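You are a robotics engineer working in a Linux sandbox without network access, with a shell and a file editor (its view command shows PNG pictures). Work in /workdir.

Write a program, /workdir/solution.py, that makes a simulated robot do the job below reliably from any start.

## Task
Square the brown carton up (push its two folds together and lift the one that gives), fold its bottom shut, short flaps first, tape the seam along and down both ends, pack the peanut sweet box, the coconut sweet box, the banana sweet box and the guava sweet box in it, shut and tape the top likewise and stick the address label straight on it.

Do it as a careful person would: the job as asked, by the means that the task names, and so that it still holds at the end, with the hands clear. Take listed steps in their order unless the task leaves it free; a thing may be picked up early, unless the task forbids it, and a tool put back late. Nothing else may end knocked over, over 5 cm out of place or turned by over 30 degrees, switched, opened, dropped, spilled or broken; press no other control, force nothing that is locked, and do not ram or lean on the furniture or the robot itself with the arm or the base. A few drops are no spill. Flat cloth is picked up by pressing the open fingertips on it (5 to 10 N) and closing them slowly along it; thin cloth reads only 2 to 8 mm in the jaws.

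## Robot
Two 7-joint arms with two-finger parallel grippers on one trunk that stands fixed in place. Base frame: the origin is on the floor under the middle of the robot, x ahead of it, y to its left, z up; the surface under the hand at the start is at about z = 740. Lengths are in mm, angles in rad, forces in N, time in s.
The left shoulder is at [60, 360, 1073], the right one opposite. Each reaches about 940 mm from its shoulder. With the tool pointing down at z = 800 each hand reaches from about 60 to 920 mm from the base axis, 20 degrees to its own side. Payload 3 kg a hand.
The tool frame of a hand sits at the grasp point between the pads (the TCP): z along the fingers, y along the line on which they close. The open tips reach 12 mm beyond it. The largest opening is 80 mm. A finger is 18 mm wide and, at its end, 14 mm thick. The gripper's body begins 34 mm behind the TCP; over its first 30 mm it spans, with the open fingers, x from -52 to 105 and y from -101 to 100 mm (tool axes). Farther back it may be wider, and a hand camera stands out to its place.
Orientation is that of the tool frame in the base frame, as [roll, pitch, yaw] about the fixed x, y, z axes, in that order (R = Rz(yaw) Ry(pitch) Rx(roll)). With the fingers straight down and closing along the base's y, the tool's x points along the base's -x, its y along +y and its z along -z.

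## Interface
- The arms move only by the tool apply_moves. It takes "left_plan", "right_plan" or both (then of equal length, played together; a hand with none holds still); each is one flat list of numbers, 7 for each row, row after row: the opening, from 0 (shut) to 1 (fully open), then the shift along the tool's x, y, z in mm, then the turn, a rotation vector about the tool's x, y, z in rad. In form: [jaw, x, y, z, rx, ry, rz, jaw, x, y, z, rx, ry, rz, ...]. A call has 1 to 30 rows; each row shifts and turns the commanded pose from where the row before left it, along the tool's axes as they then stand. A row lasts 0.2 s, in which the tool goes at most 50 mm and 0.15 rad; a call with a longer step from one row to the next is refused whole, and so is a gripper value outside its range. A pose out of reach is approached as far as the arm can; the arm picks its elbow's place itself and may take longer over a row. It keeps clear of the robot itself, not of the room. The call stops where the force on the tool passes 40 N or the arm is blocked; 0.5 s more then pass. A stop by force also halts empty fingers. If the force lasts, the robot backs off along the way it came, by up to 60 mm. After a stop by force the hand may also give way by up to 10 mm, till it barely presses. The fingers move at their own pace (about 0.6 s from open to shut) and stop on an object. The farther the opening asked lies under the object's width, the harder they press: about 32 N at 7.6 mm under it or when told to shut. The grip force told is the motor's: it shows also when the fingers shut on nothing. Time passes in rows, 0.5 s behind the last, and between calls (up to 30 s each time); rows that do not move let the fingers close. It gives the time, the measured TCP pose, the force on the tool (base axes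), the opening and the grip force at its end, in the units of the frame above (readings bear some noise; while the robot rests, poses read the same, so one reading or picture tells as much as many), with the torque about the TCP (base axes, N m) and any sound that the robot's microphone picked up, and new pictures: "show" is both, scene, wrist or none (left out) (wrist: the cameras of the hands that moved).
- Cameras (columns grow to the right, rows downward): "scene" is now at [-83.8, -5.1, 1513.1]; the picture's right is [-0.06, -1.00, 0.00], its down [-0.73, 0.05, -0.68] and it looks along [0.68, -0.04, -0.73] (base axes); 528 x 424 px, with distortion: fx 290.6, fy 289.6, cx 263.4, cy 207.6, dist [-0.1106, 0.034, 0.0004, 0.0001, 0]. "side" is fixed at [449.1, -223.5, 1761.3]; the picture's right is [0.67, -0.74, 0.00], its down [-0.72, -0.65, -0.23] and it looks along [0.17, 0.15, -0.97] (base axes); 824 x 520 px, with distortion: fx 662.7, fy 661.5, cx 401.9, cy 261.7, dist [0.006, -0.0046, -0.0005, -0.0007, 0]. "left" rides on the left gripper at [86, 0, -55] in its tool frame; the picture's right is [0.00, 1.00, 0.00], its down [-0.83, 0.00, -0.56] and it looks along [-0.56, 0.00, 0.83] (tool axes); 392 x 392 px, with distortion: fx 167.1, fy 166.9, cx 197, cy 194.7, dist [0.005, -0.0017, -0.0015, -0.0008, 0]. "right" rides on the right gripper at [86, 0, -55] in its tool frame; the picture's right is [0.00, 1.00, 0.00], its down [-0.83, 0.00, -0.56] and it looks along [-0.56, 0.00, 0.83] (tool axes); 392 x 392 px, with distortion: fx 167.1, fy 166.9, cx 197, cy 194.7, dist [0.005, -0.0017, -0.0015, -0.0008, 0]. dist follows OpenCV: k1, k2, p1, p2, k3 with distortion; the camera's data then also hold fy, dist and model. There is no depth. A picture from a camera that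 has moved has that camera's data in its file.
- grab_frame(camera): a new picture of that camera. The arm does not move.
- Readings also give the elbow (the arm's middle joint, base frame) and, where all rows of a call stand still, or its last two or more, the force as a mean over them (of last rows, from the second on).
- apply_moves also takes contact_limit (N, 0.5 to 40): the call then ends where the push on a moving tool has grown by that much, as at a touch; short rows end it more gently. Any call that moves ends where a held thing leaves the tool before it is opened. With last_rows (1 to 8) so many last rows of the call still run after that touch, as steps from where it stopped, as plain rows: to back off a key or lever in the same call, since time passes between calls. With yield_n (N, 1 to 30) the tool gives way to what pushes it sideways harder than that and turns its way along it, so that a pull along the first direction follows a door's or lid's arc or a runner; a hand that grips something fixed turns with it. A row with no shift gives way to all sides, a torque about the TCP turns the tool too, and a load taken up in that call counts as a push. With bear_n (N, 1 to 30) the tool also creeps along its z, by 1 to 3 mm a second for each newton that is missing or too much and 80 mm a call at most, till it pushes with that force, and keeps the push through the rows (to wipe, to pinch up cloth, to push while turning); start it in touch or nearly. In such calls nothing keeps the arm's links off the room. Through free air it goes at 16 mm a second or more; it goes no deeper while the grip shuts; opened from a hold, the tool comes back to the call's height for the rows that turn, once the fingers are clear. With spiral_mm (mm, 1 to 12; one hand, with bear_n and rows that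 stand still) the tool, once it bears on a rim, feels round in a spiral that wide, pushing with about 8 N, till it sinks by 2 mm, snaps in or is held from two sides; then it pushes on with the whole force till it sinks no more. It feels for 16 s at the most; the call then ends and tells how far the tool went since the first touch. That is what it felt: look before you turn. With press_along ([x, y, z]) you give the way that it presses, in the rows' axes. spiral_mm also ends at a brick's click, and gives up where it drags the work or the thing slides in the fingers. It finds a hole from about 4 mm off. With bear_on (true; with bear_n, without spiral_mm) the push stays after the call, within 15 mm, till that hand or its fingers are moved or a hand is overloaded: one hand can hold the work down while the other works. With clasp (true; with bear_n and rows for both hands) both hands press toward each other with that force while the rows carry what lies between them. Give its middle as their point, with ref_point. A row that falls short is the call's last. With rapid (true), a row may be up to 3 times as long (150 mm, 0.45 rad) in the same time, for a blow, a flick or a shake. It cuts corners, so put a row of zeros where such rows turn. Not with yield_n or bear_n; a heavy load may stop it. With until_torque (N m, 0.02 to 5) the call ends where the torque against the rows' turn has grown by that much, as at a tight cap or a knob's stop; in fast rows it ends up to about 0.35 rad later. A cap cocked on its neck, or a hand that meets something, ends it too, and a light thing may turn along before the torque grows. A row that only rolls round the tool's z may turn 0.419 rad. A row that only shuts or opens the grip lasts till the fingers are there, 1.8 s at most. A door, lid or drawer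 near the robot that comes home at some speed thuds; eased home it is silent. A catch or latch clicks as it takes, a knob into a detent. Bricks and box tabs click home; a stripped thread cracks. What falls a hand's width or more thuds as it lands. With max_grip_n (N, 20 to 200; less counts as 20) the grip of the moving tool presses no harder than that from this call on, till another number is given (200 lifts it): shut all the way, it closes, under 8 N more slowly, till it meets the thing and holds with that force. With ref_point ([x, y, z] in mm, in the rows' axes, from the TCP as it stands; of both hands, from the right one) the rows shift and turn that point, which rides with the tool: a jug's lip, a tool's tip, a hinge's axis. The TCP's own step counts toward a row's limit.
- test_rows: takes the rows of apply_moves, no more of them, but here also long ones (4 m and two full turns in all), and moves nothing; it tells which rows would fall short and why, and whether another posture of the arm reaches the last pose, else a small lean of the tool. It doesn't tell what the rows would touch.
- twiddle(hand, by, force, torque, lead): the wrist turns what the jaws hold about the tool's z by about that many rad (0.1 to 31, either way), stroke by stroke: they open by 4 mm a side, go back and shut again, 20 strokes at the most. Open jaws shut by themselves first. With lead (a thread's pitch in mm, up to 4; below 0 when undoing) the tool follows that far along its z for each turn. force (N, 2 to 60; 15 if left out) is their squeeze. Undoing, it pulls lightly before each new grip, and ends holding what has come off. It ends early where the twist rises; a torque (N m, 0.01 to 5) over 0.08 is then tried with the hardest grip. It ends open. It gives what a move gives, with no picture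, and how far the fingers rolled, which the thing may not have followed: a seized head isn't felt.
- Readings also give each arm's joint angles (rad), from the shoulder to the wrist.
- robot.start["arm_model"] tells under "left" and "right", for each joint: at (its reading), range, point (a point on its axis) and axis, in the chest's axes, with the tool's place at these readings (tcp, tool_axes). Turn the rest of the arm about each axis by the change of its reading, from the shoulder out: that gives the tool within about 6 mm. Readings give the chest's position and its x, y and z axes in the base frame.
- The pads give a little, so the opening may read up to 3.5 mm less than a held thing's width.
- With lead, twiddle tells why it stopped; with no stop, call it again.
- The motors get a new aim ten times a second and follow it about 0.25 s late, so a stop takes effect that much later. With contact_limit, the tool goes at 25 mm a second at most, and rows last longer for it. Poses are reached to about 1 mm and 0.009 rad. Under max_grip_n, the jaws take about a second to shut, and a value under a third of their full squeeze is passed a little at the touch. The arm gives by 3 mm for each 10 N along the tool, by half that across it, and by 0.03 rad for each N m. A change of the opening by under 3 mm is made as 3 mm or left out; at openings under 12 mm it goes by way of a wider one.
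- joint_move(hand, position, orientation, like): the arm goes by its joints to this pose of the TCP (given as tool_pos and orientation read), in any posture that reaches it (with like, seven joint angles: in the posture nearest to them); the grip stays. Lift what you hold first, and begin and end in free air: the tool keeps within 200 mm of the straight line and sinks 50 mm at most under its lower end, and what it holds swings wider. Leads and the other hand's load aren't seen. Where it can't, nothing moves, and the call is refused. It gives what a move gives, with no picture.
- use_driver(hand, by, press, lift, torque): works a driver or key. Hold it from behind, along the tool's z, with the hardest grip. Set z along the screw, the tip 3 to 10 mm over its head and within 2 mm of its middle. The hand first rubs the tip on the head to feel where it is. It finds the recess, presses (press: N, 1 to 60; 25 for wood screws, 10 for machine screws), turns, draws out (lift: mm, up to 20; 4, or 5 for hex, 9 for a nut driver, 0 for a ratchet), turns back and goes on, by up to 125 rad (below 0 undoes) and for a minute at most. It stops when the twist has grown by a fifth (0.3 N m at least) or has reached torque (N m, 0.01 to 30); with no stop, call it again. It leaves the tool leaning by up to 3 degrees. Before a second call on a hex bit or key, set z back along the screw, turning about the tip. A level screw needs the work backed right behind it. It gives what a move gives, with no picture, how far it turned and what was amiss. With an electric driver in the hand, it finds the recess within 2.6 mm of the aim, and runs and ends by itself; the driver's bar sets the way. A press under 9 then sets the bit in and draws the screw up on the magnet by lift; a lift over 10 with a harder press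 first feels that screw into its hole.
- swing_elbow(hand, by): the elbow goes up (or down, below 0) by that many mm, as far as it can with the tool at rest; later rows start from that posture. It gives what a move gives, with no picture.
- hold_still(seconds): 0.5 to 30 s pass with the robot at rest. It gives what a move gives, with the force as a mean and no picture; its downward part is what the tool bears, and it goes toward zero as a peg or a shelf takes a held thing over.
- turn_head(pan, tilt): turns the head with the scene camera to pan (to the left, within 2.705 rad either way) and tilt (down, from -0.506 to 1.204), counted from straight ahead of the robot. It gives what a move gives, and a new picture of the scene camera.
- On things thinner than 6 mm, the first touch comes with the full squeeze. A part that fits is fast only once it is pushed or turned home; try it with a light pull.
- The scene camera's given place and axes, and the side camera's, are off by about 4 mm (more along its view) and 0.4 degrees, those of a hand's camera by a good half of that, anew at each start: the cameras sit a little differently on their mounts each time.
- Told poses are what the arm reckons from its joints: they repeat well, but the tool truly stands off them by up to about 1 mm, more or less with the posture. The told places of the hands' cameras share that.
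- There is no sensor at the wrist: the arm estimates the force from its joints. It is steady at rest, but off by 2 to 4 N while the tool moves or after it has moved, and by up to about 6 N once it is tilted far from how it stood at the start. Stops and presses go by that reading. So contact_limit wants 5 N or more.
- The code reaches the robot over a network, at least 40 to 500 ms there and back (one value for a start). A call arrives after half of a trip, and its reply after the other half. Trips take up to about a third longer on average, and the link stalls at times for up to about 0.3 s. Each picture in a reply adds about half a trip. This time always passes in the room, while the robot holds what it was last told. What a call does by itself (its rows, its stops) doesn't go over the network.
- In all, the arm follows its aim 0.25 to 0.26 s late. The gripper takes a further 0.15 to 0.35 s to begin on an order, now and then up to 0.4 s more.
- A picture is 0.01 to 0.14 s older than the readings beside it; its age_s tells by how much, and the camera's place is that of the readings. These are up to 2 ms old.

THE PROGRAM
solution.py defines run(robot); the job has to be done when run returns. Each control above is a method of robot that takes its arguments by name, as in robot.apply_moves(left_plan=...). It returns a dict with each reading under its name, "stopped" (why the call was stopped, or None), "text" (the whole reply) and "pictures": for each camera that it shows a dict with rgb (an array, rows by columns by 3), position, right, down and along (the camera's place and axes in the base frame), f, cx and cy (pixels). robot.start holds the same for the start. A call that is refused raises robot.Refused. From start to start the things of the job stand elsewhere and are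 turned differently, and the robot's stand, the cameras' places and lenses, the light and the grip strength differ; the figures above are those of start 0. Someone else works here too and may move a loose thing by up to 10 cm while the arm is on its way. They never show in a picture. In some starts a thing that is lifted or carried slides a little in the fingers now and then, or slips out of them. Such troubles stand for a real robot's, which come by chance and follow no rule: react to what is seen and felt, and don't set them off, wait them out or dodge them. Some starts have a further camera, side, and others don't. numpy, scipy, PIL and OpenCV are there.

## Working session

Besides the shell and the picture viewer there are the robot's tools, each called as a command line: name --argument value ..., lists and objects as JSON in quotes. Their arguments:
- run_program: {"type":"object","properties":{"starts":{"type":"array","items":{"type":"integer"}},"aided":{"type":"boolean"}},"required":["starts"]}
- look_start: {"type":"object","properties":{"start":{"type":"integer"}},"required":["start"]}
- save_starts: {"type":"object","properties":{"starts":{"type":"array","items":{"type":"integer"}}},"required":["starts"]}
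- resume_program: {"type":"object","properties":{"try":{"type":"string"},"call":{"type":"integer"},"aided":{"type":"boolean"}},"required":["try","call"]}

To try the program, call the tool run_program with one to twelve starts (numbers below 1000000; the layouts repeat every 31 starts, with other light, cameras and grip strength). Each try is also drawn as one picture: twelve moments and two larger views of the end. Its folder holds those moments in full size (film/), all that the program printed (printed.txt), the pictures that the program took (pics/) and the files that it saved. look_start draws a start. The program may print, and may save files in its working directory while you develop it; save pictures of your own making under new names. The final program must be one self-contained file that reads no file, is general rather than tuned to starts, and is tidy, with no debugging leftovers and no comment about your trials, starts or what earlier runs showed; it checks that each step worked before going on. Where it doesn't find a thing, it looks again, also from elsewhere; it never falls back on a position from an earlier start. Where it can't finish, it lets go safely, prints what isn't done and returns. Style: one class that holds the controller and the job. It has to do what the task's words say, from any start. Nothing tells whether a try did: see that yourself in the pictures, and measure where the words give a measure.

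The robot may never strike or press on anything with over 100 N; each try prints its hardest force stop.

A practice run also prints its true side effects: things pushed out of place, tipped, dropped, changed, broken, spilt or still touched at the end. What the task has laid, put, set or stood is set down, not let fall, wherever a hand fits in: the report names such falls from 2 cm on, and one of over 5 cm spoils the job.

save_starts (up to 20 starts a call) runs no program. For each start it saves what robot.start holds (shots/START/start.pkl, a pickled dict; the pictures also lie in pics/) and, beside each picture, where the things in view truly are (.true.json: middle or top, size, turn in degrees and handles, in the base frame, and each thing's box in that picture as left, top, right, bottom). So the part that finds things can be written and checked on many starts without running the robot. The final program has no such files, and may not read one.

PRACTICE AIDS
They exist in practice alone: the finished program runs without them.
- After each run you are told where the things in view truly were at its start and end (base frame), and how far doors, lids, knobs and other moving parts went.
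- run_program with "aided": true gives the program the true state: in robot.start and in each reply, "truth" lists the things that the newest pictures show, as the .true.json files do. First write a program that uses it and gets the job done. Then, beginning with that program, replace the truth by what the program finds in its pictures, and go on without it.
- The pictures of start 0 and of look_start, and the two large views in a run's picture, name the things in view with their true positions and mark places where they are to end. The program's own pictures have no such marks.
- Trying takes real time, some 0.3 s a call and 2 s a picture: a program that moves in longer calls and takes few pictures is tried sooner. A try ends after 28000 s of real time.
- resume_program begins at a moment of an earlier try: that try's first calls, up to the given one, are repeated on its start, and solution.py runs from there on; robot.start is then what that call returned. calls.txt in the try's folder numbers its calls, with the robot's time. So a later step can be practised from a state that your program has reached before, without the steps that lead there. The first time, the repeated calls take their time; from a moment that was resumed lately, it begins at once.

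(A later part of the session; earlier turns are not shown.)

```bash
cd /workdir; cat src/a_head.py src/a_see.py src/c_motion.py
```

```text
"""Square, close, tape, pack and label a carton with two arms.

Lengths are in mm, forces in N and angles in degrees; poses are 4 x 4 matrices in the base frame.
"""
from itertools import product
from types import SimpleNamespace

import cv2
import numpy as np
from scipy.ndimage import binary_erosion, binary_fill_holes
from scipy.optimize import minimize
from scipy.spatial.transform import Rotation

HANDS = ('left', 'right')
SIDE = {'left': 1, 'right': -1}
X, Y, UP = np.eye(3)
TABLE = 740.0

# The carton: half its inner length and width, the board, the flaps and their hinges' distance from its middle.
HALF_LENGTH, HALF_WIDTH, BOARD, FLAP = 105.0, 75.0, 3.5, 76.0
LONG_HINGE, SHORT_HINGE = 51.0, 47.0
LID = LONG_HINGE + BOARD / 2
FLAT = (360, 250, 8)

# Squaring up: the fingertips that lift the fold and press on the tube, and how far the carton slides to the right.
HOOK, THUMB, CARRY = np.array([-9, -40, 12]), np.array([-9, 40, 12]), 127

# The tape gun in its own frame: the roller's middle and radius, and where the handle is taken.
ROLLER, ROLLER_RADIUS, GUN_GRIP = np.array([141.4, -49.6, 0.0]), 12.3, (-40, -17.5, 7)
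GUN_HEIGHT, HANDLE = TABLE + 29, ((127, 20, 26), (-87.5, -17, 0))

LABEL, FEEDER = (100, 64), (118, 120, 75)
SWEETS = {'peanut': (85, 52, 38), 'coconut': (80, 55, 34), 'banana': (88, 48, 30), 'guava': (75, 50, 36)}
PACKING_PITCH, ASIDE_PITCHES = {'peanut': -28, 'coconut': -28, 'banana': 0, 'guava': 0}, (0, 16)

# The boxes that the gun, the label on its feeder and the carton fill, in their own frames: middle and size.
PARTS = {'gun': {'gun': ((70, -30, 0), (168, 66, 58)), 'roll': ((37, 12, 0), (104, 104, 58)), 'handle': ((-85, -17.5, 0), (136, 24, 36))},
         'label': {'label': ((0, 0, 0), (*LABEL, 2)), 'feeder': ((33, 0, -FEEDER[2] / 2), FEEDER)},
         'flat': {'flat': ((0, 0, 4), FLAT)},
         'carton': {'carton': ((0, 0, 90), (225, 165, 180)), 'flaps': ((0, 0, 135), (215, 275, 65))}}

# Colours relative to the table's: the hues they lie between and their least strength.
COLOURS = {'card': (-72, -28, 0.24), 'tape': (-72, -30, 0.56), 'gun': (-20, 14, 0.5), 'peanut': (-92, -66, 0.7),
           'coconut': (125, 180, 0.28), 'banana': (-150, -98, 0.33), 'guava': (4, 40, 0.33),
           'cream': (-105, -70, 0.27), 'brown': (-70, -20, 0.55)}
BANDS = {'peanut': 'brown', 'coconut': 'white', 'banana': 'cream', 'guava': 'white'}

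# The hand's body, block, camera and wrist as boxes in the tool frame.
HAND_PARTS = [((-20, -102, -60), (20, 102, -35)), ((-30, -102, -105), (30, 102, -60)), ((-53, -16, -84), (-30, 16, -46)),
              ((30, -20, -83), (108, 20, -46)), ((-45, -45, -250), (45, 45, -115)), ((-20, -100, -160), (20, -45, -120))]


class Trouble(Exception):
    """A step did not work."""


def vec(*values):
    return np.array(values, float)


def first(entry):
    return entry[0]


def unit(v):
    return np.asarray(v, float) / np.linalg.norm(v)


def sin(degrees):
    return np.sin(np.radians(degrees))


def cos(degrees):
    return np.cos(np.radians(degrees))


def wrap(degrees, period=360):
    return (degrees + period / 2) % period - period / 2


def heading(v):
    return np.degrees(np.arctan2(v[1], v[0]))


def spin(axis, degrees):
    return cv2.Rodrigues(np.radians(degrees) * np.asarray(axis, float))[0]


def aim(z, x):
    """The orientation with this z axis and its x axis as near to x as can be."""
    z = unit(z)
    x = unit(x - z * (x @ z))
    return np.column_stack([x, np.cross(z, x), z])


def tool(yaw=0.0, pitch=0.0):
    """The fingers pointing down and pitched toward the heading yaw, the camera behind them."""
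    return spin(UP, yaw) @ spin(Y, -pitch) @ aim(-UP, -X)


def pose(point, orientation=np.eye(3)):
    frame = np.eye(4)
    frame[:3, :3], frame[:3, 3] = orientation, point
    return frame


def place(frame, points):
    return np.asarray(points, float) @ frame[:3, :3].T + frame[:3, 3]


def shift(frame, by):
    return pose(frame[:3, 3] + by, frame[:3, :3])


def turn_about(frame, point, axis, degrees):
    rotation = spin(axis, degrees)
    return pose(point + rotation @ (frame[:3, 3] - point), rotation @ frame[:3, :3])


def turn_between(a, b):
    return Rotation.from_matrix(a[:3, :3].T @ b[:3, :3]).as_rotvec()


def yaw_of(frame):
    """The heading of a tool's pose once its fingers are swung straight down."""
    swing = Rotation.align_vectors([-UP], [frame[:3, 2]])[0]
    return heading(swing.apply(-frame[:3, 0]))


def wrist_yaw(hand, yaw):
    """A tool's heading, counted within the range through which the hand's wrist turns."""
    return wrap(yaw + 45 * SIDE[hand]) - 45 * SIDE[hand]


def shoulder(hand):
    return vec(60, 360 * SIDE[hand], 1073)


def slack(hand, frame):
    """How much farther the arm could stretch in this pose of its tool."""
    back = shoulder(hand) - place(frame, (0, 0, -210))
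    return 715 - np.linalg.norm(back - 88 * unit(back - frame[:3, 2] * (back @ frame[:3, 2])))


def lattice(low, high, pitch=14):
    """Points spread over the faces of a box."""
    axes = [np.linspace(a, b, int(np.ceil((b - a) / pitch)) + 1) for a, b in zip(low, high)]
    points = np.stack(np.meshgrid(*axes), -1).reshape(-1, 3)
    return points[((points == low) | (points == high)).any(1)]


def footprint(frame, length, width):
    """Points that fill a rectangle on the table."""
    xs, ys = (np.linspace(-half, half, int(half // 14) + 2) for half in (length / 2, width / 2))
    return place(level(*frame[:2, 3], heading(frame[:3, 0]), TABLE + 10), [(x, y, 0) for x in xs for y in ys])


def finger_points(jaw):
    return vec(*[(x, side * (40 * jaw + y), z) for x in (-9, 0, 9) for side in (-1, 1)
                 for z, thickness in ((12, 14), (0, 16), (-12, 19), (-24, 24), (-35, 26)) for y in (0, thickness)])


def box_distance(points, frame, size):
    """How far the nearest of the points lies outside a box; below zero inside it."""
    beyond = np.abs((points - frame[:3, 3]) @ frame[:3, :3]) - np.divide(size, 2)
    return (np.linalg.norm(np.maximum(beyond, 0), axis=-1) + np.minimum(beyond.max(-1), 0)).min()


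def parts_of(name, frame):
    """The boxes, as frame and size, that a thing fills at this place."""
    parts = {name: ((0, 0, 0), SWEETS[name])} if name in SWEETS else PARTS[name]
    return {part: (frame @ pose(middle), size) for part, (middle, size) in parts.items()}


def touching(orientation, point, normal, gap=0.0):
    """The tool's pose in which the fingertips just meet, at this point, a face with this outward normal."""
    tips = vec(*[(x, y, 12) for x in (-9, 9) for y in (-13 - gap / 2, 13 + gap / 2)]) @ orientation.T
    depth = tips @ normal
    return pose(point - tips[depth < depth.min() + 1.5].mean(0), orientation)


def on_flap(hinge, inward, angle, radius):
    """A point on the outer face of a flap that is folded inward by angle, and that face's normal."""
    normal = sin(angle) * UP - cos(angle) * inward
    return hinge + radius * (cos(angle) * UP + sin(angle) * inward) + BOARD / 2 * normal, normal


def look_pose(point, yaw, lean, distance):
    """The tool's pose in which its camera sees point, clear of the fingers, along a line that leans toward yaw."""
    orientation = tool(yaw, lean - 12)
    return pose(point - distance * tool(yaw, lean)[:, 2] - orientation @ vec(86, 0, -55), orientation)


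def gun_frame(roller, down, travel):
    """The gun's frame with its roller at this point, pointing along down and taping along travel."""
    y = -aim(down, travel)[:, 0]
    axes = np.column_stack([unit(down), y, np.cross(unit(down), y)])
    return pose(roller - axes @ ROLLER, axes)

def ramp(value, middle, width):
    return np.clip((value - middle) / width + 0.5, 0, 1)


def corners(size, middle=(0, 0, 0)):
    return vec(*[(x, y, z) for x in (-0.5, 0.5) for y in (-0.5, 0.5) for z in (-0.5, 0.5)]) * size + middle


def level(x, y, yaw, z=TABLE):
    return pose((x, y, z), spin(UP, yaw))


def project(view, points):
    """The pixels of points and their depths."""
    image = points @ view.matrix[:, :3].T + view.matrix[:, 3]
    return image[..., :2] / np.maximum(image[..., 2:], 15), image[..., 2]


def from_above(view, image, xs, ys, z):
    """An image of the view redrawn on a level grid, rows along x and columns along y."""
    grid = np.stack(np.broadcast_arrays(xs[:, None], ys[None], z), -1)
    return cv2.remap(np.float32(image * view.seen), np.float32(project(view, grid)[0]), None, cv2.INTER_LINEAR)


def in_sight(view, shape):
    """The share of a shape's corners that the view shows."""
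    columns, rows = np.int32(project(view, np.vstack(shape))[0]).T
    inside = (columns >= 0) & (columns < view.seen.shape[1]) & (rows >= 0) & (rows < view.seen.shape[0])
    return view.seen[rows[inside], columns[inside]].sum() / len(rows)


def colour(view, name):
    """How much each pixel shows the named colour, from 0 to 1."""
    if name == 'white':
        return ramp(view.light, 0.42, 0.25) * (1 - ramp(view.strength, 0.4, 0.15))
    if name in ('dark', 'black'):
        return 1 - ramp(view.light, -0.4 if name == 'dark' else -0.6, 0.25)
    if name == 'table':
        return (1 - ramp(view.strength, 0.09, 0.05)) * (1 - ramp(np.abs(view.light), 0.4, 0.15))
    low, high, least = COLOURS[name]
    return ramp(view.hue, low, 6) * (1 - ramp(view.hue, high, 6)) * ramp(view.strength, least, 0.6 * least)


def evidence(view, names):
    """From 1 where a pixel shows one of the colours to -1 where it shows none; 0 where it is hidden."""
    shown = np.max([colour(view, name) for name in names], 0)
    shown = cv2.morphologyEx(shown, cv2.MORPH_CLOSE, np.ones((3, 3), np.uint8))
    if 'card' in names:
        shown = np.maximum(shown, binary_erosion(binary_fill_holes(shown > 0.5)))
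    return (2 * shown - 1) * view.seen


def outline_score(views, images, shapes, margin):
    """A function that sums the views' images inside the outline of a shape (convex sets of points) near these shapes."""
    around = np.vstack([part + margin * way for shape in shapes for part in shape for way in (X, -X, Y, -Y)])
    crops = []
    for view, image in zip(views, images):
        pixels = project(view, around)[0]
        low, high = np.clip([pixels.min(0) - 3, pixels.max(0) + 4], 0, view.seen.shape[::-1]).astype(int)
        if (high - low).min() > 4:
            zoom = int(np.clip(420 // (high - low).max(), 1, 4))
            crop = np.float32(image[low[1]:high[1], low[0]:high[0]])
            crops.append((view, low - 0.5 + 0.5 / zoom, zoom, cv2.resize(crop, None, fx=zoom, fy=zoom)))

    def score(shape):
        total = 0.0
        for view, origin, zoom, crop in crops:
            mask = np.zeros(crop.shape, np.uint8)
            for part in shape:
                pixels = (project(view, part)[0] - origin) * zoom * 16
                cv2.fillConvexPoly(mask, cv2.convexHull(np.int32(np.round(pixels))), 1, shift=4)
            total += cv2.mean(crop, mask)[0] * cv2.countNonZero(mask) / zoom ** 2
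        return total

    return score


def agreement(views, images, shape):
    """The mean of the images over what the views show of a shape."""
    seen = outline_score(views, [view.seen for view in views], [shape], 5)(shape)
    return outline_score(views, images, [shape], 5)(shape) / max(seen, 30)


def fit(views, names, shape, starts, steps, margin=35):
    """The numbers with which shape best matches the colours, searched from the best starts, and the match, up to 1."""
    starts, steps, images = np.array(starts, float), np.array(steps, float), [evidence(view, names) for view in views]
    score = outline_score(views, images, [shape(*start) for start in starts], margin)

    def improve(numbers, scale):
        simplex = np.vstack([numbers / steps, numbers / steps + scale * np.eye(len(steps))])
        options = {'initial_simplex': simplex, 'xatol': 0.03 * scale, 'fatol': np.inf, 'maxfev': 70 * len(steps)}
        found = minimize(lambda scaled: -score(shape(*scaled * steps)), simplex[0], method='Nelder-Mead', options=options)
        return found.x * steps, -found.fun

    starts = sorted(starts, key=lambda start: -score(shape(*start)))[:3]
    best = max((improve(start, 1) for start in starts), key=lambda found: found[1])[0]
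    best = improve(improve(best, -0.6)[0], 0.3)[0]
    return best, agreement(views, images, shape(*best))


def box_shape(size, z):
    return lambda x, y, yaw: [place(level(x, y, yaw, z), corners(size))]


def gun_shape(x, y, yaw):
    """The red parts of the lying tape gun: its handle and the hub of its roll."""
    hub = vec(*[(35.5 + 35 * cos(angle), 11 + 35 * sin(angle), 26) for angle in range(0, 360, 20)])
    return [place(level(x, y, yaw, GUN_HEIGHT), part) for part in (corners((127, 20, 26), (-87.5, -17, 0)), hub)]


def tube_shape(x, y, yaw, angle):
    """The carton lying open on a long wall, its short walls at angle to the table."""
    lean = HALF_WIDTH * cos(angle)
    section = [(side * (HALF_LENGTH + BOARD) + top * lean, BOARD + (top + 1) * HALF_WIDTH * sin(angle) + top * BOARD)
               for side in (-1, 1) for top in (-1, 1)]
    return [place(level(x, y, yaw), [(along, end * (LONG_HINGE + FLAP), z) for along, z in section for end in (-1, 1)])]


def carton_shape(height):
    """The standing carton with its middle at this height and its upper flaps folded inward by their angles."""
    outer = vec(HALF_LENGTH + BOARD, HALF_WIDTH + BOARD, 0)
    body = corners(2 * outer + (height - TABLE + LONG_HINGE) * UP, (TABLE - height + LONG_HINGE) / 2 * UP)

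    def shape(x, y, yaw, left=90, right=90, near=90, far=90):
        parts = [body]
        for outward, angle, hinge in ((Y, left, LONG_HINGE), (-Y, right, LONG_HINGE), (-X, near, SHORT_HINGE), (X, far, SHORT_HINGE)):
            root = outward * (outer - BOARD / 2) + hinge * UP
            edge = np.cross(UP, outward) * (outer - BOARD - 1)
            angle = min(angle, 90)
            tip, normal = FLAP * (cos(angle) * UP - sin(angle) * outward), sin(angle) * UP + cos(angle) * outward
            parts.append(root + tip / 2 + corners((1, 2, BOARD)) @ vec(tip, edge, normal))
        frame = level(x, y, yaw, height)
        return [place(frame, part) for part in parts]

    return shape



class CartonPacker:
    """The controller and the job."""

    def __init__(self, robot):
        self.robot = robot
        self.reading = {}
        self.heard = []
        self.take(robot.start)
        self.target = {hand: self.measured(hand) for hand in HANDS}
        self.jaw = {hand: 1.0 for hand in HANDS}
        self.hand_points = np.vstack([lattice(*part) for part in HAND_PARTS])
        self.load = {hand: np.empty((0, 3)) for hand in HANDS}
        self.things = {}
        self.greys = {}
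        self.mounts = {hand: [] for hand in HANDS}
        self.places = {}
        self.loose = list(SWEETS)
        self.edge = 500.0

    # ---------------------------------------------------------------- moving

    def take(self, reply):
        self.reading.update(reply)
        if reply.get('heard'):
            self.heard += [sound.strip() for sound in str(reply['heard']).split(',')]
        return reply

    def measured(self, hand):
        turn = Rotation.from_euler('xyz', self.reading[hand + '_orientation'])
        return pose(self.reading[hand + '_tool_pos'], turn.as_matrix())

    def force(self, hand):
        return np.array(self.reading[hand + '_contact_force'])

    def gap(self, hand):
        return self.reading[hand + '_finger_gap']

    def clearance(self, hand, frame, jaw, spare=(), things=None):
        """The least distance from the hand and its load to the things on the table, and the nearest thing."""
        body = place(frame, self.hand_points)
        points = np.vstack([body, place(frame, finger_points(jaw)), place(frame, self.load[hand])])
        distances = [(box_distance(points, *box), name) for name, box in (things or self.things).items() if name not in spare]
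        return min(distances + [(body[:, 2].min() - TABLE, 'table')])

    def interpolate(self, ways, step, turn):
        """Cuts ways of poses or (pose, opening) pairs, played together, into rows of (pose, opening).

        The rows are short wherever a hand is low enough to meet something.
        """
        now = {hand: (self.target[hand], self.jaw[hand]) for hand in ways}
        rows = {hand: [] for hand in ways}
        for index in range(max(map(len, ways.values()))):
            legs = {}
            for hand, way in ways.items():
                entry = way[min(index, len(way) - 1)]
                goal, jaw = entry if isinstance(entry, tuple) else (entry, now[hand][1])
                start = now[hand][0]
                goal = start if goal is None else goal
                legs[hand] = (start, goal[:3, 3] - start[:3, 3], turn_between(start, goal), jaw)
                now[hand] = (goal, jaw)
            length = max(np.linalg.norm(leg[1]) for leg in legs.values())
            angle = max(np.degrees(np.linalg.norm(leg[2])) for leg in legs.values())
            part, height = 0.0, min(leg[0][2, 3] for leg in legs.values())
            while part < 1 - 1e-9:
                short = min(step, np.interp(height - TABLE, [95, 140], [10, step]))
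                part += (1 - part) / np.ceil((1 - part) * max(length / short, angle / turn, 1) - 1e-6)
                for hand, (start, travel, rotation, jaw) in legs.items():
                    turned = start[:3, :3] @ cv2.Rodrigues(rotation * part)[0]
                    rows[hand].append((pose(start[:3, 3] + travel * part, turned), jaw))
                height = min(sequence[-1][0][2, 3] for sequence in rows.values())
        return rows

    def plans(self, rows):
        plans = {}
        for hand, sequence in rows.items():
            before, numbers = self.target[hand], []
            for frame, jaw in sequence:
                travel = before[:3, :3].T @ (frame[:3, 3] - before[:3, 3])
                numbers += [jaw, *travel, *turn_between(before, frame)]
                before = frame
            plans[hand + '_plan'] = [float(number) for number in numbers]
        return plans

    @staticmethod
    def ways(left, right):
        given = {'left': left, 'right': right}
        return {hand: way if isinstance(way, list) else [way] for hand, way in given.items() if way is not None}

    def falls_short(self, plans):
        text = self.robot.test_rows(**plans)['text']
        return text if 'fall short' in text else None

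    def reachable(self, left=None, right=None):
        rows = self.interpolate(self.ways(left, right), 2000, 100)
        return not self.falls_short(self.plans(rows))

    def move(self, left=None, right=None, step=45.0, turn=8.0, spare=(), **options):
        """Takes the hands along their ways; tells whether they went on to the end.

        Only the things named in spare may be touched.
        """
        rows = self.interpolate(self.ways(left, right), step, turn)
        for hand, sequence in rows.items():
            least = min(1, self.clearance(hand, self.target[hand], self.jaw[hand], spare)[0] - 1)
            distance, name = min(self.clearance(hand, *row, spare) for row in sequence)
            if distance < least:
                raise Trouble(f'the {hand} hand would meet the {name}')
        for index in range(0, len(next(iter(rows.values()))), 30):
            batch = {hand: sequence[index:index + 30] for hand, sequence in rows.items()}
            plans = self.plans(batch)
            short = self.falls_short(plans)
            if short:
                raise Trouble('out of reach: ' + short)
            reply = self.take(self.robot.apply_moves(**plans, **options))
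            for hand, sequence in batch.items():
                self.target[hand], self.jaw[hand] = sequence[-1]
            if reply['stopped']:
                self.target.update({hand: self.measured(hand) for hand in batch})
                if 'contact_limit' in options:
                    return False
                raise (Slipped if 'left the tool' in reply['stopped'] else Trouble)(reply['stopped'])
        return True

    def way_to(self, hand, goal, jaw=None, height=1020.0):
        """A way up, across and down to goal on which the wrist stays within its range."""
        start = self.target[hand]
        ends = [shift(frame, max(0, height - frame[2, 3]) * UP) for frame in (start, goal)]
        ends = [shift(end, max(0, 15 - slack(hand, end)) * unit((shoulder(hand) - end[:3, 3]) * (1, 1, 0))) for end in ends]
        yaws = [wrap(yaw_of(frame) + 45) - 45 for frame in (start, goal)]
        parts = np.linspace(0, 1, int(abs(yaws[1] - yaws[0]) // 100) + 2)[1:-1]
        between = [pose((1 - p) * ends[0][:3, 3] + p * ends[1][:3, 3], tool(np.interp(p, [0, 1], yaws))) for p in parts]
        return [ends[0], *between, (ends[1], self.jaw[hand] if jaw is None else jaw), goal]

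    def nudge(self, hand, by, **options):
        return self.move(**{hand: shift(self.target[hand], by)}, **options)

    def grip(self, hand, jaw, **options):
        self.move(**{hand: [(None, jaw)] * 3}, **options)
        return self.gap(hand)

    def let_go(self, hand):
        """Opens the fingers a little and raises the hand."""
        self.load[hand] = np.empty((0, 3))
        self.grip(hand, min(1, self.gap(hand) / 80 + 0.2), spare=self.things)
        self.nudge(hand, max(0, 960 - self.target[hand][2, 3]) * UP, spare=self.things)

    def persist(self, action, *arguments):
        """Does something, and again when the thing has slipped from the fingers."""
        for _ in range(3):
            try:
                return action(*arguments)
            except Slipped as slip:
                print('SLIP', action.__name__, arguments, slip)
                for hand in HANDS:
                    self.let_go(hand)
        return action(*arguments)

    def wait(self, seconds):
        self.take(self.robot.hold_still(seconds=seconds))

    def picture(self, camera):
        return self.take(self.robot.grab_frame(camera=camera))['pictures'][camera]

    def park(self, *hands):
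        """Raises the hands, takes them to their own sides and sets the arms in their usual posture."""
        self.move(**{hand: self.way_to(hand, pose((430, 400 * SIDE[hand] - 60, 1060), tool())) for hand in hands})
        for hand in hands:
            usual = vec(0.15 * SIDE[hand] - 0.15, -0.5, 0, 2.6, 0, 1.05, 0.15 * SIDE[hand] - 0.15)
            if np.abs(self.reading[hand + '_joint angles'] - usual).max() > 0.5:
                self.take(self.robot.joint_move(hand=hand, position=self.target[hand][:3, 3].tolist(),
                                                orientation=[np.pi, 0.0, np.pi], like=usual.tolist()))
```

```bash
cd /workdir; cat src/d_look.py src/d_square.py
```

```text
    # ---------------------------------------------------------------- seeing

    def view(self, camera):
        """A new picture, freed of distortion, with its colours taken relative to the table's."""
        picture = self.picture(camera)
        lens = vec((picture['f'], 0, picture['cx'] - 0.5), (0, picture['fy'], picture['cy'] - 0.5), (0, 0, 1))
        axes, position = vec(picture['right'], picture['down'], picture['along']), vec(*picture['position'])
        if camera in HANDS:
            position += self.measured(camera)[:3, :3] @ self.mount(camera)
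        view = SimpleNamespace(matrix=lens @ np.column_stack([axes, -axes @ position]), position=position, focal=picture['f'])
        image = cv2.undistort(np.float32(picture['rgb']) + 4, lens, vec(*picture.get('dist', [0] * 5)))
        view.seen = cv2.erode(np.uint8(image.min(2) > 3.9), np.ones((3, 3), np.uint8))
        self.hide_arms(view)
        logs = np.log(np.maximum(image, 4))
        logs = logs - self.table_colour(camera, view, logs)
        red, blue = logs[..., 0] - logs[..., 1], logs[..., 2] - logs[..., 1]
        view.hue, view.strength = np.degrees(np.arctan2(blue, red)), np.hypot(red, blue)
        view.light = logs.max(2)
        return view

    def calibrate(self, hand, view):
        """Learns from the black pads of the open fingers how the hand's camera sits on its mount."""
        frame, view = self.measured(hand), SimpleNamespace(**vars(view))
        pads = [corners((17, 8.5, 19), (1.5, side * (self.gap(hand) / 2 + 3.8), -0.7)) for side in (-1, 1)]
        view.seen = np.ones_like(view.seen)
        view.seen[int(project(view, place(frame, (9, 0, -9)))[0][1]):] = 0
        offset, match = fit([view], ['black'], lambda *by: [place(frame, pad - by) for pad in pads], [(0, 0, 0)], (2, 2, 2), 15)
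        if match > 0.2 and np.abs(offset).max() < 11:
            self.mounts[hand].append(self.mount(hand) + offset)

    def mount(self, hand):
        return np.median(self.mounts[hand] or [(0, 0, 0)], 0)

    def hide_arms(self, view):
        for hand in HANDS:
            frame, elbow = self.measured(hand), vec(*self.reading[hand + '_elbow'])
            body = place(frame, self.hand_points)
            arm = np.vstack([np.linspace(place(frame, (0, 0, -230)), elbow, 14), np.linspace(elbow, shoulder(hand), 8)])
            groups = ((body[np.linalg.norm(body - view.position, axis=1) > 50], 9), (arm, 80),
                      (place(frame, finger_points(self.gap(hand) / 80)), 7))
            for points, radius in groups:
                for pixel, depth in zip(*project(view, points)):
                    if depth > 2 * radius:
                        cv2.circle(view.seen, np.int32(pixel).tolist(), int(view.focal * radius / depth + 1), 0, -1)

    def table_colour(self, camera, view, logs):
        """The logarithm of the table's colour in this picture."""
        xs, ys = np.arange(self.edge + 20, self.edge + 450, 8), np.arange(-700, 300, 8.0)
        samples = np.stack([from_above(view, image, xs, ys, TABLE).ravel() for image in (*logs.transpose(2, 0, 1), 1)], 1)
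        samples = samples[samples[:, 3] > 0.999, :3]
        table = self.greys.get(camera, np.log([100.0, 103.0, 108.0]))
        for reach in (0.2, 0.12, 0.08):
            tint = samples - table
            near = np.ptp(tint, axis=1) < reach
            if near.sum() > 100:
                table = np.median(samples[near], 0)
        self.greys[camera] = table
        return np.float32(table)

    def find_surroundings(self, view):
        """Finds the table's front and left edges and the foot of the poster."""
        def step(profile):
            return np.argmax(np.convolve(profile, [1] * 10 + [-1] * 10, 'valid')) + 10

        table = colour(view, 'table')
        xs, ys = np.arange(160, 680, 4.0), np.arange(-300, 300, 8.0)
        self.edge = xs[step(from_above(view, table, xs, ys, TABLE - 25).mean(1))]
        xs, ys = self.edge + np.arange(40, 400, 8.0), np.arange(720, 200, -4.0)
        self.left_edge = ys[step(from_above(view, table, xs, ys, TABLE).mean(0))]
        xs, ys = self.edge + np.arange(350, 700, 4.0), np.arange(-500, -120, 8.0)
        white = from_above(view, colour(view, 'white'), xs, ys, TABLE).mean(1)
        foot = xs[np.argmax(white > 0.2)] if white.max() > 0.2 else xs[-1]
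        board = pose((foot - 25, -280, TABLE), spin(Y, 24))
        self.things['poster'] = (shift(board, board[:3, :3] @ (40, 0, 150)), (80, 680, 310))

    def brightest(self, views, name, z, size, near):
        """The place on the table, or within 140 mm of the point near, with the most of a thing's colour."""
        xs, ys = np.arange(self.edge, self.things['poster'][0][0, 3] - (140 if name == 'label' else 60), 5.0), np.arange(-850, 560, 5.0)

        def share(view, shade):
            return cv2.GaussianBlur(from_above(view, colour(view, shade), xs, ys, z), None, size / 15)

        if name == 'label':
            heat = np.max([np.minimum(share(view, 'white'), share(view, 'dark')) for view in views], 0)
        else:
            heat = np.max([share(view, name) for view in views], 0)
        if near is not None:
            heat *= np.hypot(xs[:, None] - near[0], ys - near[1]) < 140
        row, column = np.unravel_index(heat.argmax(), heat.shape)
        return vec(xs[row], ys[column])

    @staticmethod
    def looks(name):
        """A lying thing's colours, its shape as a function of its place and heading, and the height of its frame."""
        if name in SWEETS:
            z = TABLE + SWEETS[name][2] / 2
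            return [name, BANDS[name]], box_shape(SWEETS[name], z), z
        return {'label': (['white'], box_shape((*LABEL, 0), TABLE + FEEDER[2]), TABLE + FEEDER[2]),
                'gun': (['gun'], gun_shape, GUN_HEIGHT), 'flat': (['card'], box_shape(FLAT, TABLE + 5), TABLE)}[name]

    def recognise(self, name, views, near=None):
        """Looks for a thing that lies on the table; notes its place and tells whether it was there."""
        colours, shape, z = self.looks(name)
        shade, rise, size, yaws = {'label': (name, 0, 100, (-30, 0, 30)), 'gun': (name, 15, 120, range(0, 360, 15)),
                                   'flat': ('card', 0, 300, range(0, 180, 15))}.get(name, (name, 10, 70, range(0, 180, 30)))
        spot = self.brightest(views, shade, z + rise, size, near)
        middles = [(35, 12, 0), (-45, -15, 0), (-85, -17, 0)] if name == 'gun' else [(0, 0, 0)]
        starts = [(*(spot - (spin(UP, yaw) @ middle)[:2]), yaw) for yaw in yaws for middle in middles]
        (x, y, yaw), match = fit(views, colours, shape, starts, (8, 8, 8))
        self.match = match
        if match < 0.45 or max(in_sight(view, shape(x, y, yaw)) for view in views) < 0.7:
            return False
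        frame = level(x, y, wrap(yaw, 180) if name == 'label' else yaw, z)
        if name == 'flat':
            frame = max((frame, level(x, y, yaw + 180)), key=lambda turned: self.slot_depth(views, turned))
        self.note_place(name, frame)
        return True

    def note_place(self, name, frame):
        self.places[name] = frame
        self.things.update(parts_of(name, frame))

    def forget(self, name):
        """Takes a thing that is being worked on off the list of those to keep clear of."""
        for part in PARTS.get(name, [name]):
            self.things.pop(part, None)

    @staticmethod
    def slot_depth(views, flat):
        """How dark the flat carton is where the slots beside its upper short panel should be."""
        slots = vec(*[[(x, side * y, 11) for side in (-1, 1) for y in range(60, 120, 4)] for x in range(-40, -19, 2)])
        pixels = [np.float32(project(view, place(flat, slots))[0]) for view in views]
        return -sum(cv2.remap(view.light, at, None, cv2.INTER_LINEAR).mean(1).min() for view, at in zip(views, pixels))

    def look_at(self, hand, point, distance=340):
        """A view of point from above."""
        yaw = np.clip(heading(point - shoulder(hand)), -45, 45)
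        poses = [look_pose(point, yaw, lean, distance) for lean in (12, 20, 28, 36, 44)]
        goal = max(poses, key=lambda frame: min(slack(hand, frame), 25))
        self.move(**{hand: self.way_to(hand, shift(goal, max(0, 1020 - goal[2, 3]) * UP), 1.0)})
        view = self.view(hand)
        self.calibrate(hand, view)
        return view

    def overviews(self):
        """Yields views of the whole table: first from the head, then from the hands."""
        self.move(**{hand: self.way_to(hand, pose((380, 560 * SIDE[hand], 1100), tool())) for hand in HANDS})
        for pan, tilt in ((-0.15, 0.8), (0.2, 0.9), (-0.5, 0.9)):
            self.take(self.robot.turn_head(pan=pan, tilt=tilt))
            yield self.view('scene')
        for hand, y in (('left', 300), ('left', 0), ('right', -550), ('right', -250)):
            for ahead in (100, 300):
                view = self.look_at(hand, vec(self.edge + ahead, y, TABLE), 420)
                self.park(hand)
                yield view

    def search(self, names):
        missing = list(names)
        for view in self.overviews():
            missing = [name for name in missing if not self.recognise(name, [view])]
            if not missing:
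                return
        raise Trouble('not found: ' + ', '.join(missing))

    def find(self, name):
        """Looks closely at a thing on the table, and at the boxes around it, and gives its frame."""
        hand = 'right' if name in ('flat', 'gun') else 'left'
        for _ in range(4):
            before = self.places[name][:3, 3]
            view = self.look_at(hand, before, 400 if name == 'flat' else 340)
            for other in self.loose:
                if other != name and in_sight(view, [place(self.places[other], corners(SWEETS[other]))]) == 1:
                    self.recognise(other, [view], self.places[other][:3, 3])
            if not self.recognise(name, [view], before):
                self.search([name])
            elif np.linalg.norm(self.places[name][:3, 3] - before) < 60:
                return self.places[name]
        raise Trouble(f'the {name} cannot be seen clearly')

    def still_there(self, name, *hands):
        """Tells from the hands that hover over a thing whether it lies where it was last seen."""
        colours, shape, _ = self.looks(name)
        before = vec(*self.places[name][:2, 3], heading(self.places[name][:3, 0]))
        now, match = fit([self.view(hand) for hand in hands], colours, shape, [before], (5, 5, 3))
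        print('   still', name, now - before, '%.2f' % match)
        return match > 0.45 and (np.abs(now - before) < (9, 9, 6)).all()

    def survey(self):
        view = next(self.overviews())
        self.find_surroundings(view)
        self.find_surroundings(self.view('scene'))
        self.search(['flat', 'gun', 'label', *SWEETS])
        for name in ('gun', 'flat'):
            self.find(name)
        self.park('right')
        for name in (*SWEETS, 'label'):
            self.find(name)

    def carton_views(self, hands):
        """Views of the carton from its sides, with the other things blanked out."""
        middle = vec(*self.centre[:2], 840)
        self.move(**{hand: self.way_to(hand, look_pose(middle, -70 * SIDE[hand], 46, 430), height=1050) for hand in hands})
        views = [self.view(hand) for hand in hands]
        for view in views:
            for name in {'roll', 'gun', 'peanut'} & set(self.things):
                frame, size = self.things[name]
                pixels, depths = project(view, place(frame, corners(size)))
                if depths.min() > 100:
                    cv2.fillConvexPoly(view.seen, cv2.convexHull(np.int32(pixels)), 0)
        return views

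    def fit_carton(self, hands, shape, yaw, angles):
        """Fits a shape of the carton around its last place; gives its heading and angles."""
        for _ in range(3):
            views = self.carton_views(hands)
            starts = [(self.centre[0] + x, self.centre[1] + y, yaw, *angles) for x in (0, -70, 70) for y in (0, -70, 70)]
            (x, y, yaw, *found), match = fit(views, ['card'], shape, starts, (6, 6, 3, *[10] * len(angles)))
            moved, self.centre = np.hypot(x - self.centre[0], y - self.centre[1]), vec(x, y, self.centre[2])
            self.match = match
            if match > 0.6 and moved < 60:
                return yaw, found
        raise Trouble('the carton does not stand as it should')

    def find_carton(self, *hands):
        """Finds the standing carton and gives the angles of its upper flaps."""
        yaw, angles = self.fit_carton(hands or HANDS, carton_shape(self.centre[2]), heading(self.along), self.flaps)
        self.along = spin(UP, yaw) @ X
        return angles

    # ---------------------------------------------------------------- squaring the carton up

    def room(self, points):
        """How far the points stay from the feeder, the gun and the poster."""
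        return min(box_distance(points, *box) for name, box in self.things.items() if name not in (*SWEETS, 'flat'))

    def in_the_way(self, points):
        return [name for name in self.loose if box_distance(points, self.places[name], SWEETS[name]) < 8]

    def choose_spots(self):
        """Settles where the carton stands and where it is squared up: in reach, and with few boxes in the way."""
        def merit(points, spare_reach, cleared=()):
            return min(self.room(points), spare_reach, 20) - 4 * len(set(self.in_the_way(points)) - set(cleared))

        def low(frame):
            points = place(frame, self.hand_points)
            return points[points[:, 2] < TABLE + FEEDER[2] + 20]

        def standing(x, y):
            self.centre = vec(x, y, 0)
            palms = [low(self.palm(hand, quarter, angle, away, 8 * (angle > 0))) for hand in HANDS
                     for quarter in (0, 1) for angle in (0, 30, 60, 90) for away in (-5, 14)]
            points = np.vstack([footprint(level(x, y, 0), 240, 190), footprint(level(x, y, 0), 190, 250), *palms])
            return merit(points, 815 - np.hypot(x - 5, y - 360)) - abs(x - np.clip(self.edge + 110, 560, 620)) / 20, (x, y), points

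        def lying(x, y):
            flat = level(x, y, -90)
            _, left, right, opened = self.squaring_poses(flat)
            pairs = [(left(-118, 1), right(270, 4)), *map(opened, (35, 42, 50, 58, 65, 95))]
            poses = [entry for pair in pairs for entry in zip(HANDS, pair)] + [('left', shift(pairs[-1][0], 25 * Y))]
            tube = vec(x, y + HALF_WIDTH - CARRY)
            stops = [tube, np.maximum(tube, (575, -260)), self.spot]
            points = np.vstack([footprint(shift(flat, -10 * Y), 440, 260), *[low(frame) for _, frame in poses],
                                *[footprint(level(*at, 0), 260, 240) for a, b in zip(stops, stops[1:]) for at in np.linspace(a, b, 3)]])
            effort = np.linalg.norm(flat[:2, 3] - self.places['flat'][:2, 3]) / 50 + 6 * (x < 560)
            return merit(points, min(slack(*entry) for entry in poses), self.in_the_way(standing_points)) - effort, flat, stops[1], points

        self.along, least = X, max(505, self.edge + 85)
        _, self.spot, standing_points = max((standing(x, y) for x in least + np.arange(0, 61, 15) for y in range(-270, -59, 15)), key=first)
        xs = np.arange(max(440, self.edge + 85), max(600, self.edge + 161), 25)
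        _, self.flat_spot, self.tube_spot, points = max((lying(x, y) for x in xs for y in range(-380, -119, 20)), key=first)
        self.reserved = np.vstack([points, standing_points])
        print('spots', self.flat_spot[:2, 3], self.spot, self.room(points), self.room(standing_points), self.in_the_way(self.reserved))

    def flat_way(self, start, goal):
        """The frames along which the flat carton slides to goal, clear of the feeder, the gun and the poster."""
        outline = lattice(vec(-184, -127, 5), vec(184, 127, 5.1), 30)
        outline = outline[(np.abs(outline[:, :2]) == (184, 127)).any(1) & (outline[:, 2] == 5)]
        yaw, turn = heading(start[:3, 0]), wrap(heading(goal[:3, 0]) - heading(start[:3, 0]))
        ends = vec((*start[:2, 3], yaw), (*goal[:2, 3], yaw + turn))

        def frames(stops):
            return [level(*numbers) for a, b in zip(stops, stops[1:])
                    for numbers in np.linspace(a, b, int(np.abs((b - a) / (20, 20, 6)).max()) + 2)[1:]]

        def merit(way):
            points = np.vstack([place(frame, outline) for frame in way[1:]])
            return min(self.room(points), 15) - len(way) / 5

        middle = ends.mean(0)
        vias = [(x, y) for x in middle[0] + np.arange(-120, 121, 40) for y in middle[1] + np.arange(-120, 121, 40) if x > self.edge + 50]
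        stops = [[ends[0], vec(*via, yaw + a * turn), vec(*via, yaw + b * turn), ends[1]]
                 for via in vias for a, b in ((0, 1), (0, 0), (1, 1), (0.5, 0.5))]
        return max(([start, *frames(way)] for way in [ends, *stops]), key=merit)

    def drag(self, way, height):
        """Presses the right fingertips on the middle of the carton and slides it along the table by these frames."""
        self.forget('flat')
        turn = wrap(heading(way[-1][:3, 0]) - heading(way[0][:3, 0]))
        touch = np.linalg.inv(way[0]) @ pose(way[0][:3, 3] + (height + 12) * UP, tool(-turn / 2 - abs(turn) / 4))
        self.move(right=self.way_to('right', shift(way[0] @ touch, 110 * UP), 1.0))
        if height < 20: self.still_there('flat', 'right')
        self.move(right=shift(way[0] @ touch, 25 * UP))
        self.move(right=shift(way[0] @ touch, -4 * UP), step=3)
        print('press', self.force('right'))
        way = [*way[1:], way[-1] @ pose((0, 0, 0), spin(UP, 0.08 * turn + np.clip(0.6 * turn, -4, 4)))]
        self.move(right=[shift(frame @ touch, -4 * UP) for frame in way], step=10, turn=4)
        print('slid', self.force('right'))
        self.nudge('right', 60 * UP)

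    def lay_flat(self):
        """Slides the flat carton to where it is squared, with its bottom flaps toward the robot."""
        for _ in range(8):
            flat = self.find('flat')
            way = self.flat_way(flat, self.flat_spot)
            swept = np.vstack([self.reserved, *[footprint(frame, 370, 260) for frame in way[2::2]]])
            self.needed = np.vstack([swept, footprint(flat, 370, 260)])
            awkward = [name for name in SWEETS if name in self.in_the_way(swept) or self.later_room(name, self.places[name]) < 5]
            if awkward:
                self.clear_boxes(awkward)
            elif np.linalg.norm(flat[:2, 3] - self.flat_spot[:2, 3]) < 12 and abs(wrap(heading(flat[:3, 0]) + 90)) < 4:
                self.forget('flat')
                return flat
            else:
                self.drag(way, 9)
                self.note_place('flat', way[-1])
        raise Trouble('the flat carton does not slide')

    def squaring_poses(self, flat):
        """Functions that give the hands' poses for squaring up the flat carton, in the frame of its lower long wall."""
        frame, yaw, wall = shift(flat, -HALF_WIDTH * flat[:3, 0]), heading(flat[:3, 0]), 2 * HALF_WIDTH

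        def left(x, z, pitch=0.0):
            orientation = tool(yaw, pitch)
            return pose(place(frame, (x, 0, z + 18 * sin(pitch))) - orientation @ (-9, 0, 12), orientation)

        def right(x, z, tilt=15, finger=HOOK):
            orientation = spin(frame[:3, 0], -tilt) @ tool(yaw + 135)
            return pose(place(frame, (x, 20 if finger is HOOK else -36, z)) - orientation @ finger, orientation)

        def opened(angle):
            """Both hands with the short walls at angle; the left one keeps its body off the rising wall."""
            squeeze, carry = np.interp(angle, [10, 25, 40], [14, 1, 0]), np.interp(angle, [25, 65], [0, CARRY])
            pitch = np.interp(angle, [35, 65], [0, 22])
            body = place(np.linalg.inv(frame) @ left(-HALF_LENGTH, 1, pitch), self.hand_points)
            body = body[body[:, 2] < wall]
            depth = ((body[:, 0] + HALF_LENGTH) * sin(angle) - (body[:, 2] - BOARD) * cos(angle) + BOARD).max() / sin(angle)
            return (left(-HALF_LENGTH - max(0, depth) * (angle > 45) + squeeze + carry, np.interp(angle, [15, 25], [1, 3]), pitch),
                    right(HALF_LENGTH + wall * cos(angle) + BOARD * sin(angle) - squeeze + carry, max(4, wall * sin(angle) - 5)))

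        return frame, left, right, opened

    def square_up(self):
        """Pushes the folds together, lifts the right one, and bends the open tube past square so that it stays."""
        frame, left, right, opened = self.squaring_poses(self.lay_flat())
        wall = 2 * HALF_WIDTH

        def both(angles, step):
            lefts, rights = zip(*map(opened, angles))
            self.move(left=list(lefts), right=list(rights), step=step)
            print(angles[-1], self.force('left'), self.force('right'))

        self.move(left=self.way_to('left', left(-115, 25), 0.75), right=self.way_to('right', right(267, 25), 1.0))
        self.still_there('flat', *HANDS)
        self.move(left=left(-115, 1), right=right(267, 4), step=6)
        self.move(left=left(-91, 0.5), right=right(241, 4), step=3)
        print('squeeze', self.force('left'), self.force('right'))
        self.move(right=[opened(5)[1], opened(10)[1]], step=2)
        both((15, 20, 25), 4)
        both((30, 35, 40), 10)
        both(range(45, 96, 5), 10)
        x = place(np.linalg.inv(frame) @ self.target['right'], THUMB)[0]
        self.move(right=right(x, 151.5, 8, THUMB), step=3, turn=3)
        self.note('pressed')
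        self.move(left=[shift(self.target['left'], -out * frame[:3, 0] + up * UP) for out, up in ((15, 0), (60, 60), (160, 200))])
        self.move(right=right(x, 152, -4, THUMB), turn=4)

        def top(angle, lead, depth):
            return right(x + wall * (cos(angle) - cos(92)) - lead, 2 * BOARD + wall * sin(angle) - depth, -4, THUMB)

        self.move(right=[top(a, np.interp(a, [90, 105], [0, 4]), np.interp(a, [100, 134], [5, 1])) for a in np.linspace(92, 134, 8)], step=16)
        self.note('over')
        self.wait(20)
        self.move(right=[top(angle, 0, 0) for angle in np.linspace(134, 88, 8)] + [top(88, 0, -40)], step=16)
        self.centre = place(frame, (CARRY, 0, HALF_WIDTH + BOARD))
        self.tube_yaw = heading(frame[:3, 0])

    def find_tube(self):
        self.tube_yaw, (angle,) = self.fit_carton(HANDS, tube_shape, self.tube_yaw, [85])
        print('tube', self.centre, self.tube_yaw, angle, self.match)
        return level(*self.centre[:2], self.tube_yaw, self.centre[2]), angle

    @staticmethod
    def pinch(frame, hinge, inward):
        """The pose in which the right hand pinches a long flap; hinge and the way toward it are given in frame."""
        return frame @ pose(hinge - 66 * inward, aim(cos(25) * inward + sin(25) * X, cos(25) * X - sin(25) * inward))

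    def stand_up(self):
        """Takes the lying tube by its upper bottom flap and stands it on its top flaps, its length pointing ahead."""
        for attempt in range(3):
            tube, angle = self.find_tube()
            self.park(*HANDS)
            grasp = self.pinch(tube, vec(HALF_WIDTH * cos(angle), -LONG_HINGE, HALF_WIDTH * sin(angle) + 1.5), cos(22) * Y - sin(22) * UP)
            ready = shift(grasp, -28 * tube[:3, 1])
            approach = [*self.way_to('right', shift(ready, 45 * UP), 1.0), ready, grasp]
            tipping = [shift(turn_about(grasp, self.centre, -tube[:3, 0], turn), np.interp(turn, [0, 15, 45], [0, 45, 75]) * UP)
                       for turn in (5, 10, 15, 30, 45, 60, 70)]
            if self.reachable(right=approach + tipping):
                break
            goal = level(self.tube_spot[0] + 15 * attempt, self.tube_spot[1] + 15 * attempt, -90)
            self.drag([level(*tube[:2, 3], self.tube_yaw), goal], 2 * BOARD + 2 * HALF_WIDTH * sin(angle))
            self.centre[:2] = goal[:2, 3]
        self.note('lying')
        self.move(right=approach[:-2])
        self.move(right=approach[-2:], step=20)
        print('gap', self.grip('right', 0, max_grip_n=200))
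        self.move(right=tipping, step=15, turn=4)
        self.note('hanging')
        self.centre, self.along, self.flaps = vec(*self.spot, TABLE + LONG_HINGE + FLAP), X, [0, 0, 0, 0]
        standing = level(*self.spot, 180, self.centre[2])
        down = shift(self.pinch(standing, vec(0, HALF_WIDTH + BOARD / 2, LONG_HINGE), -UP), -10 * X)
        self.move(right=[shift(turn_about(down, self.centre, UP, turn), 20 * UP) for turn in (60, 30, 0)], step=20, turn=5)
        self.note('above')
        self.move(right=shift(down, 5 * UP), step=4)
        self.grip('right', 0.5)
        self.move(right=self.target['right'] @ pose((0, 0, -70)))
```

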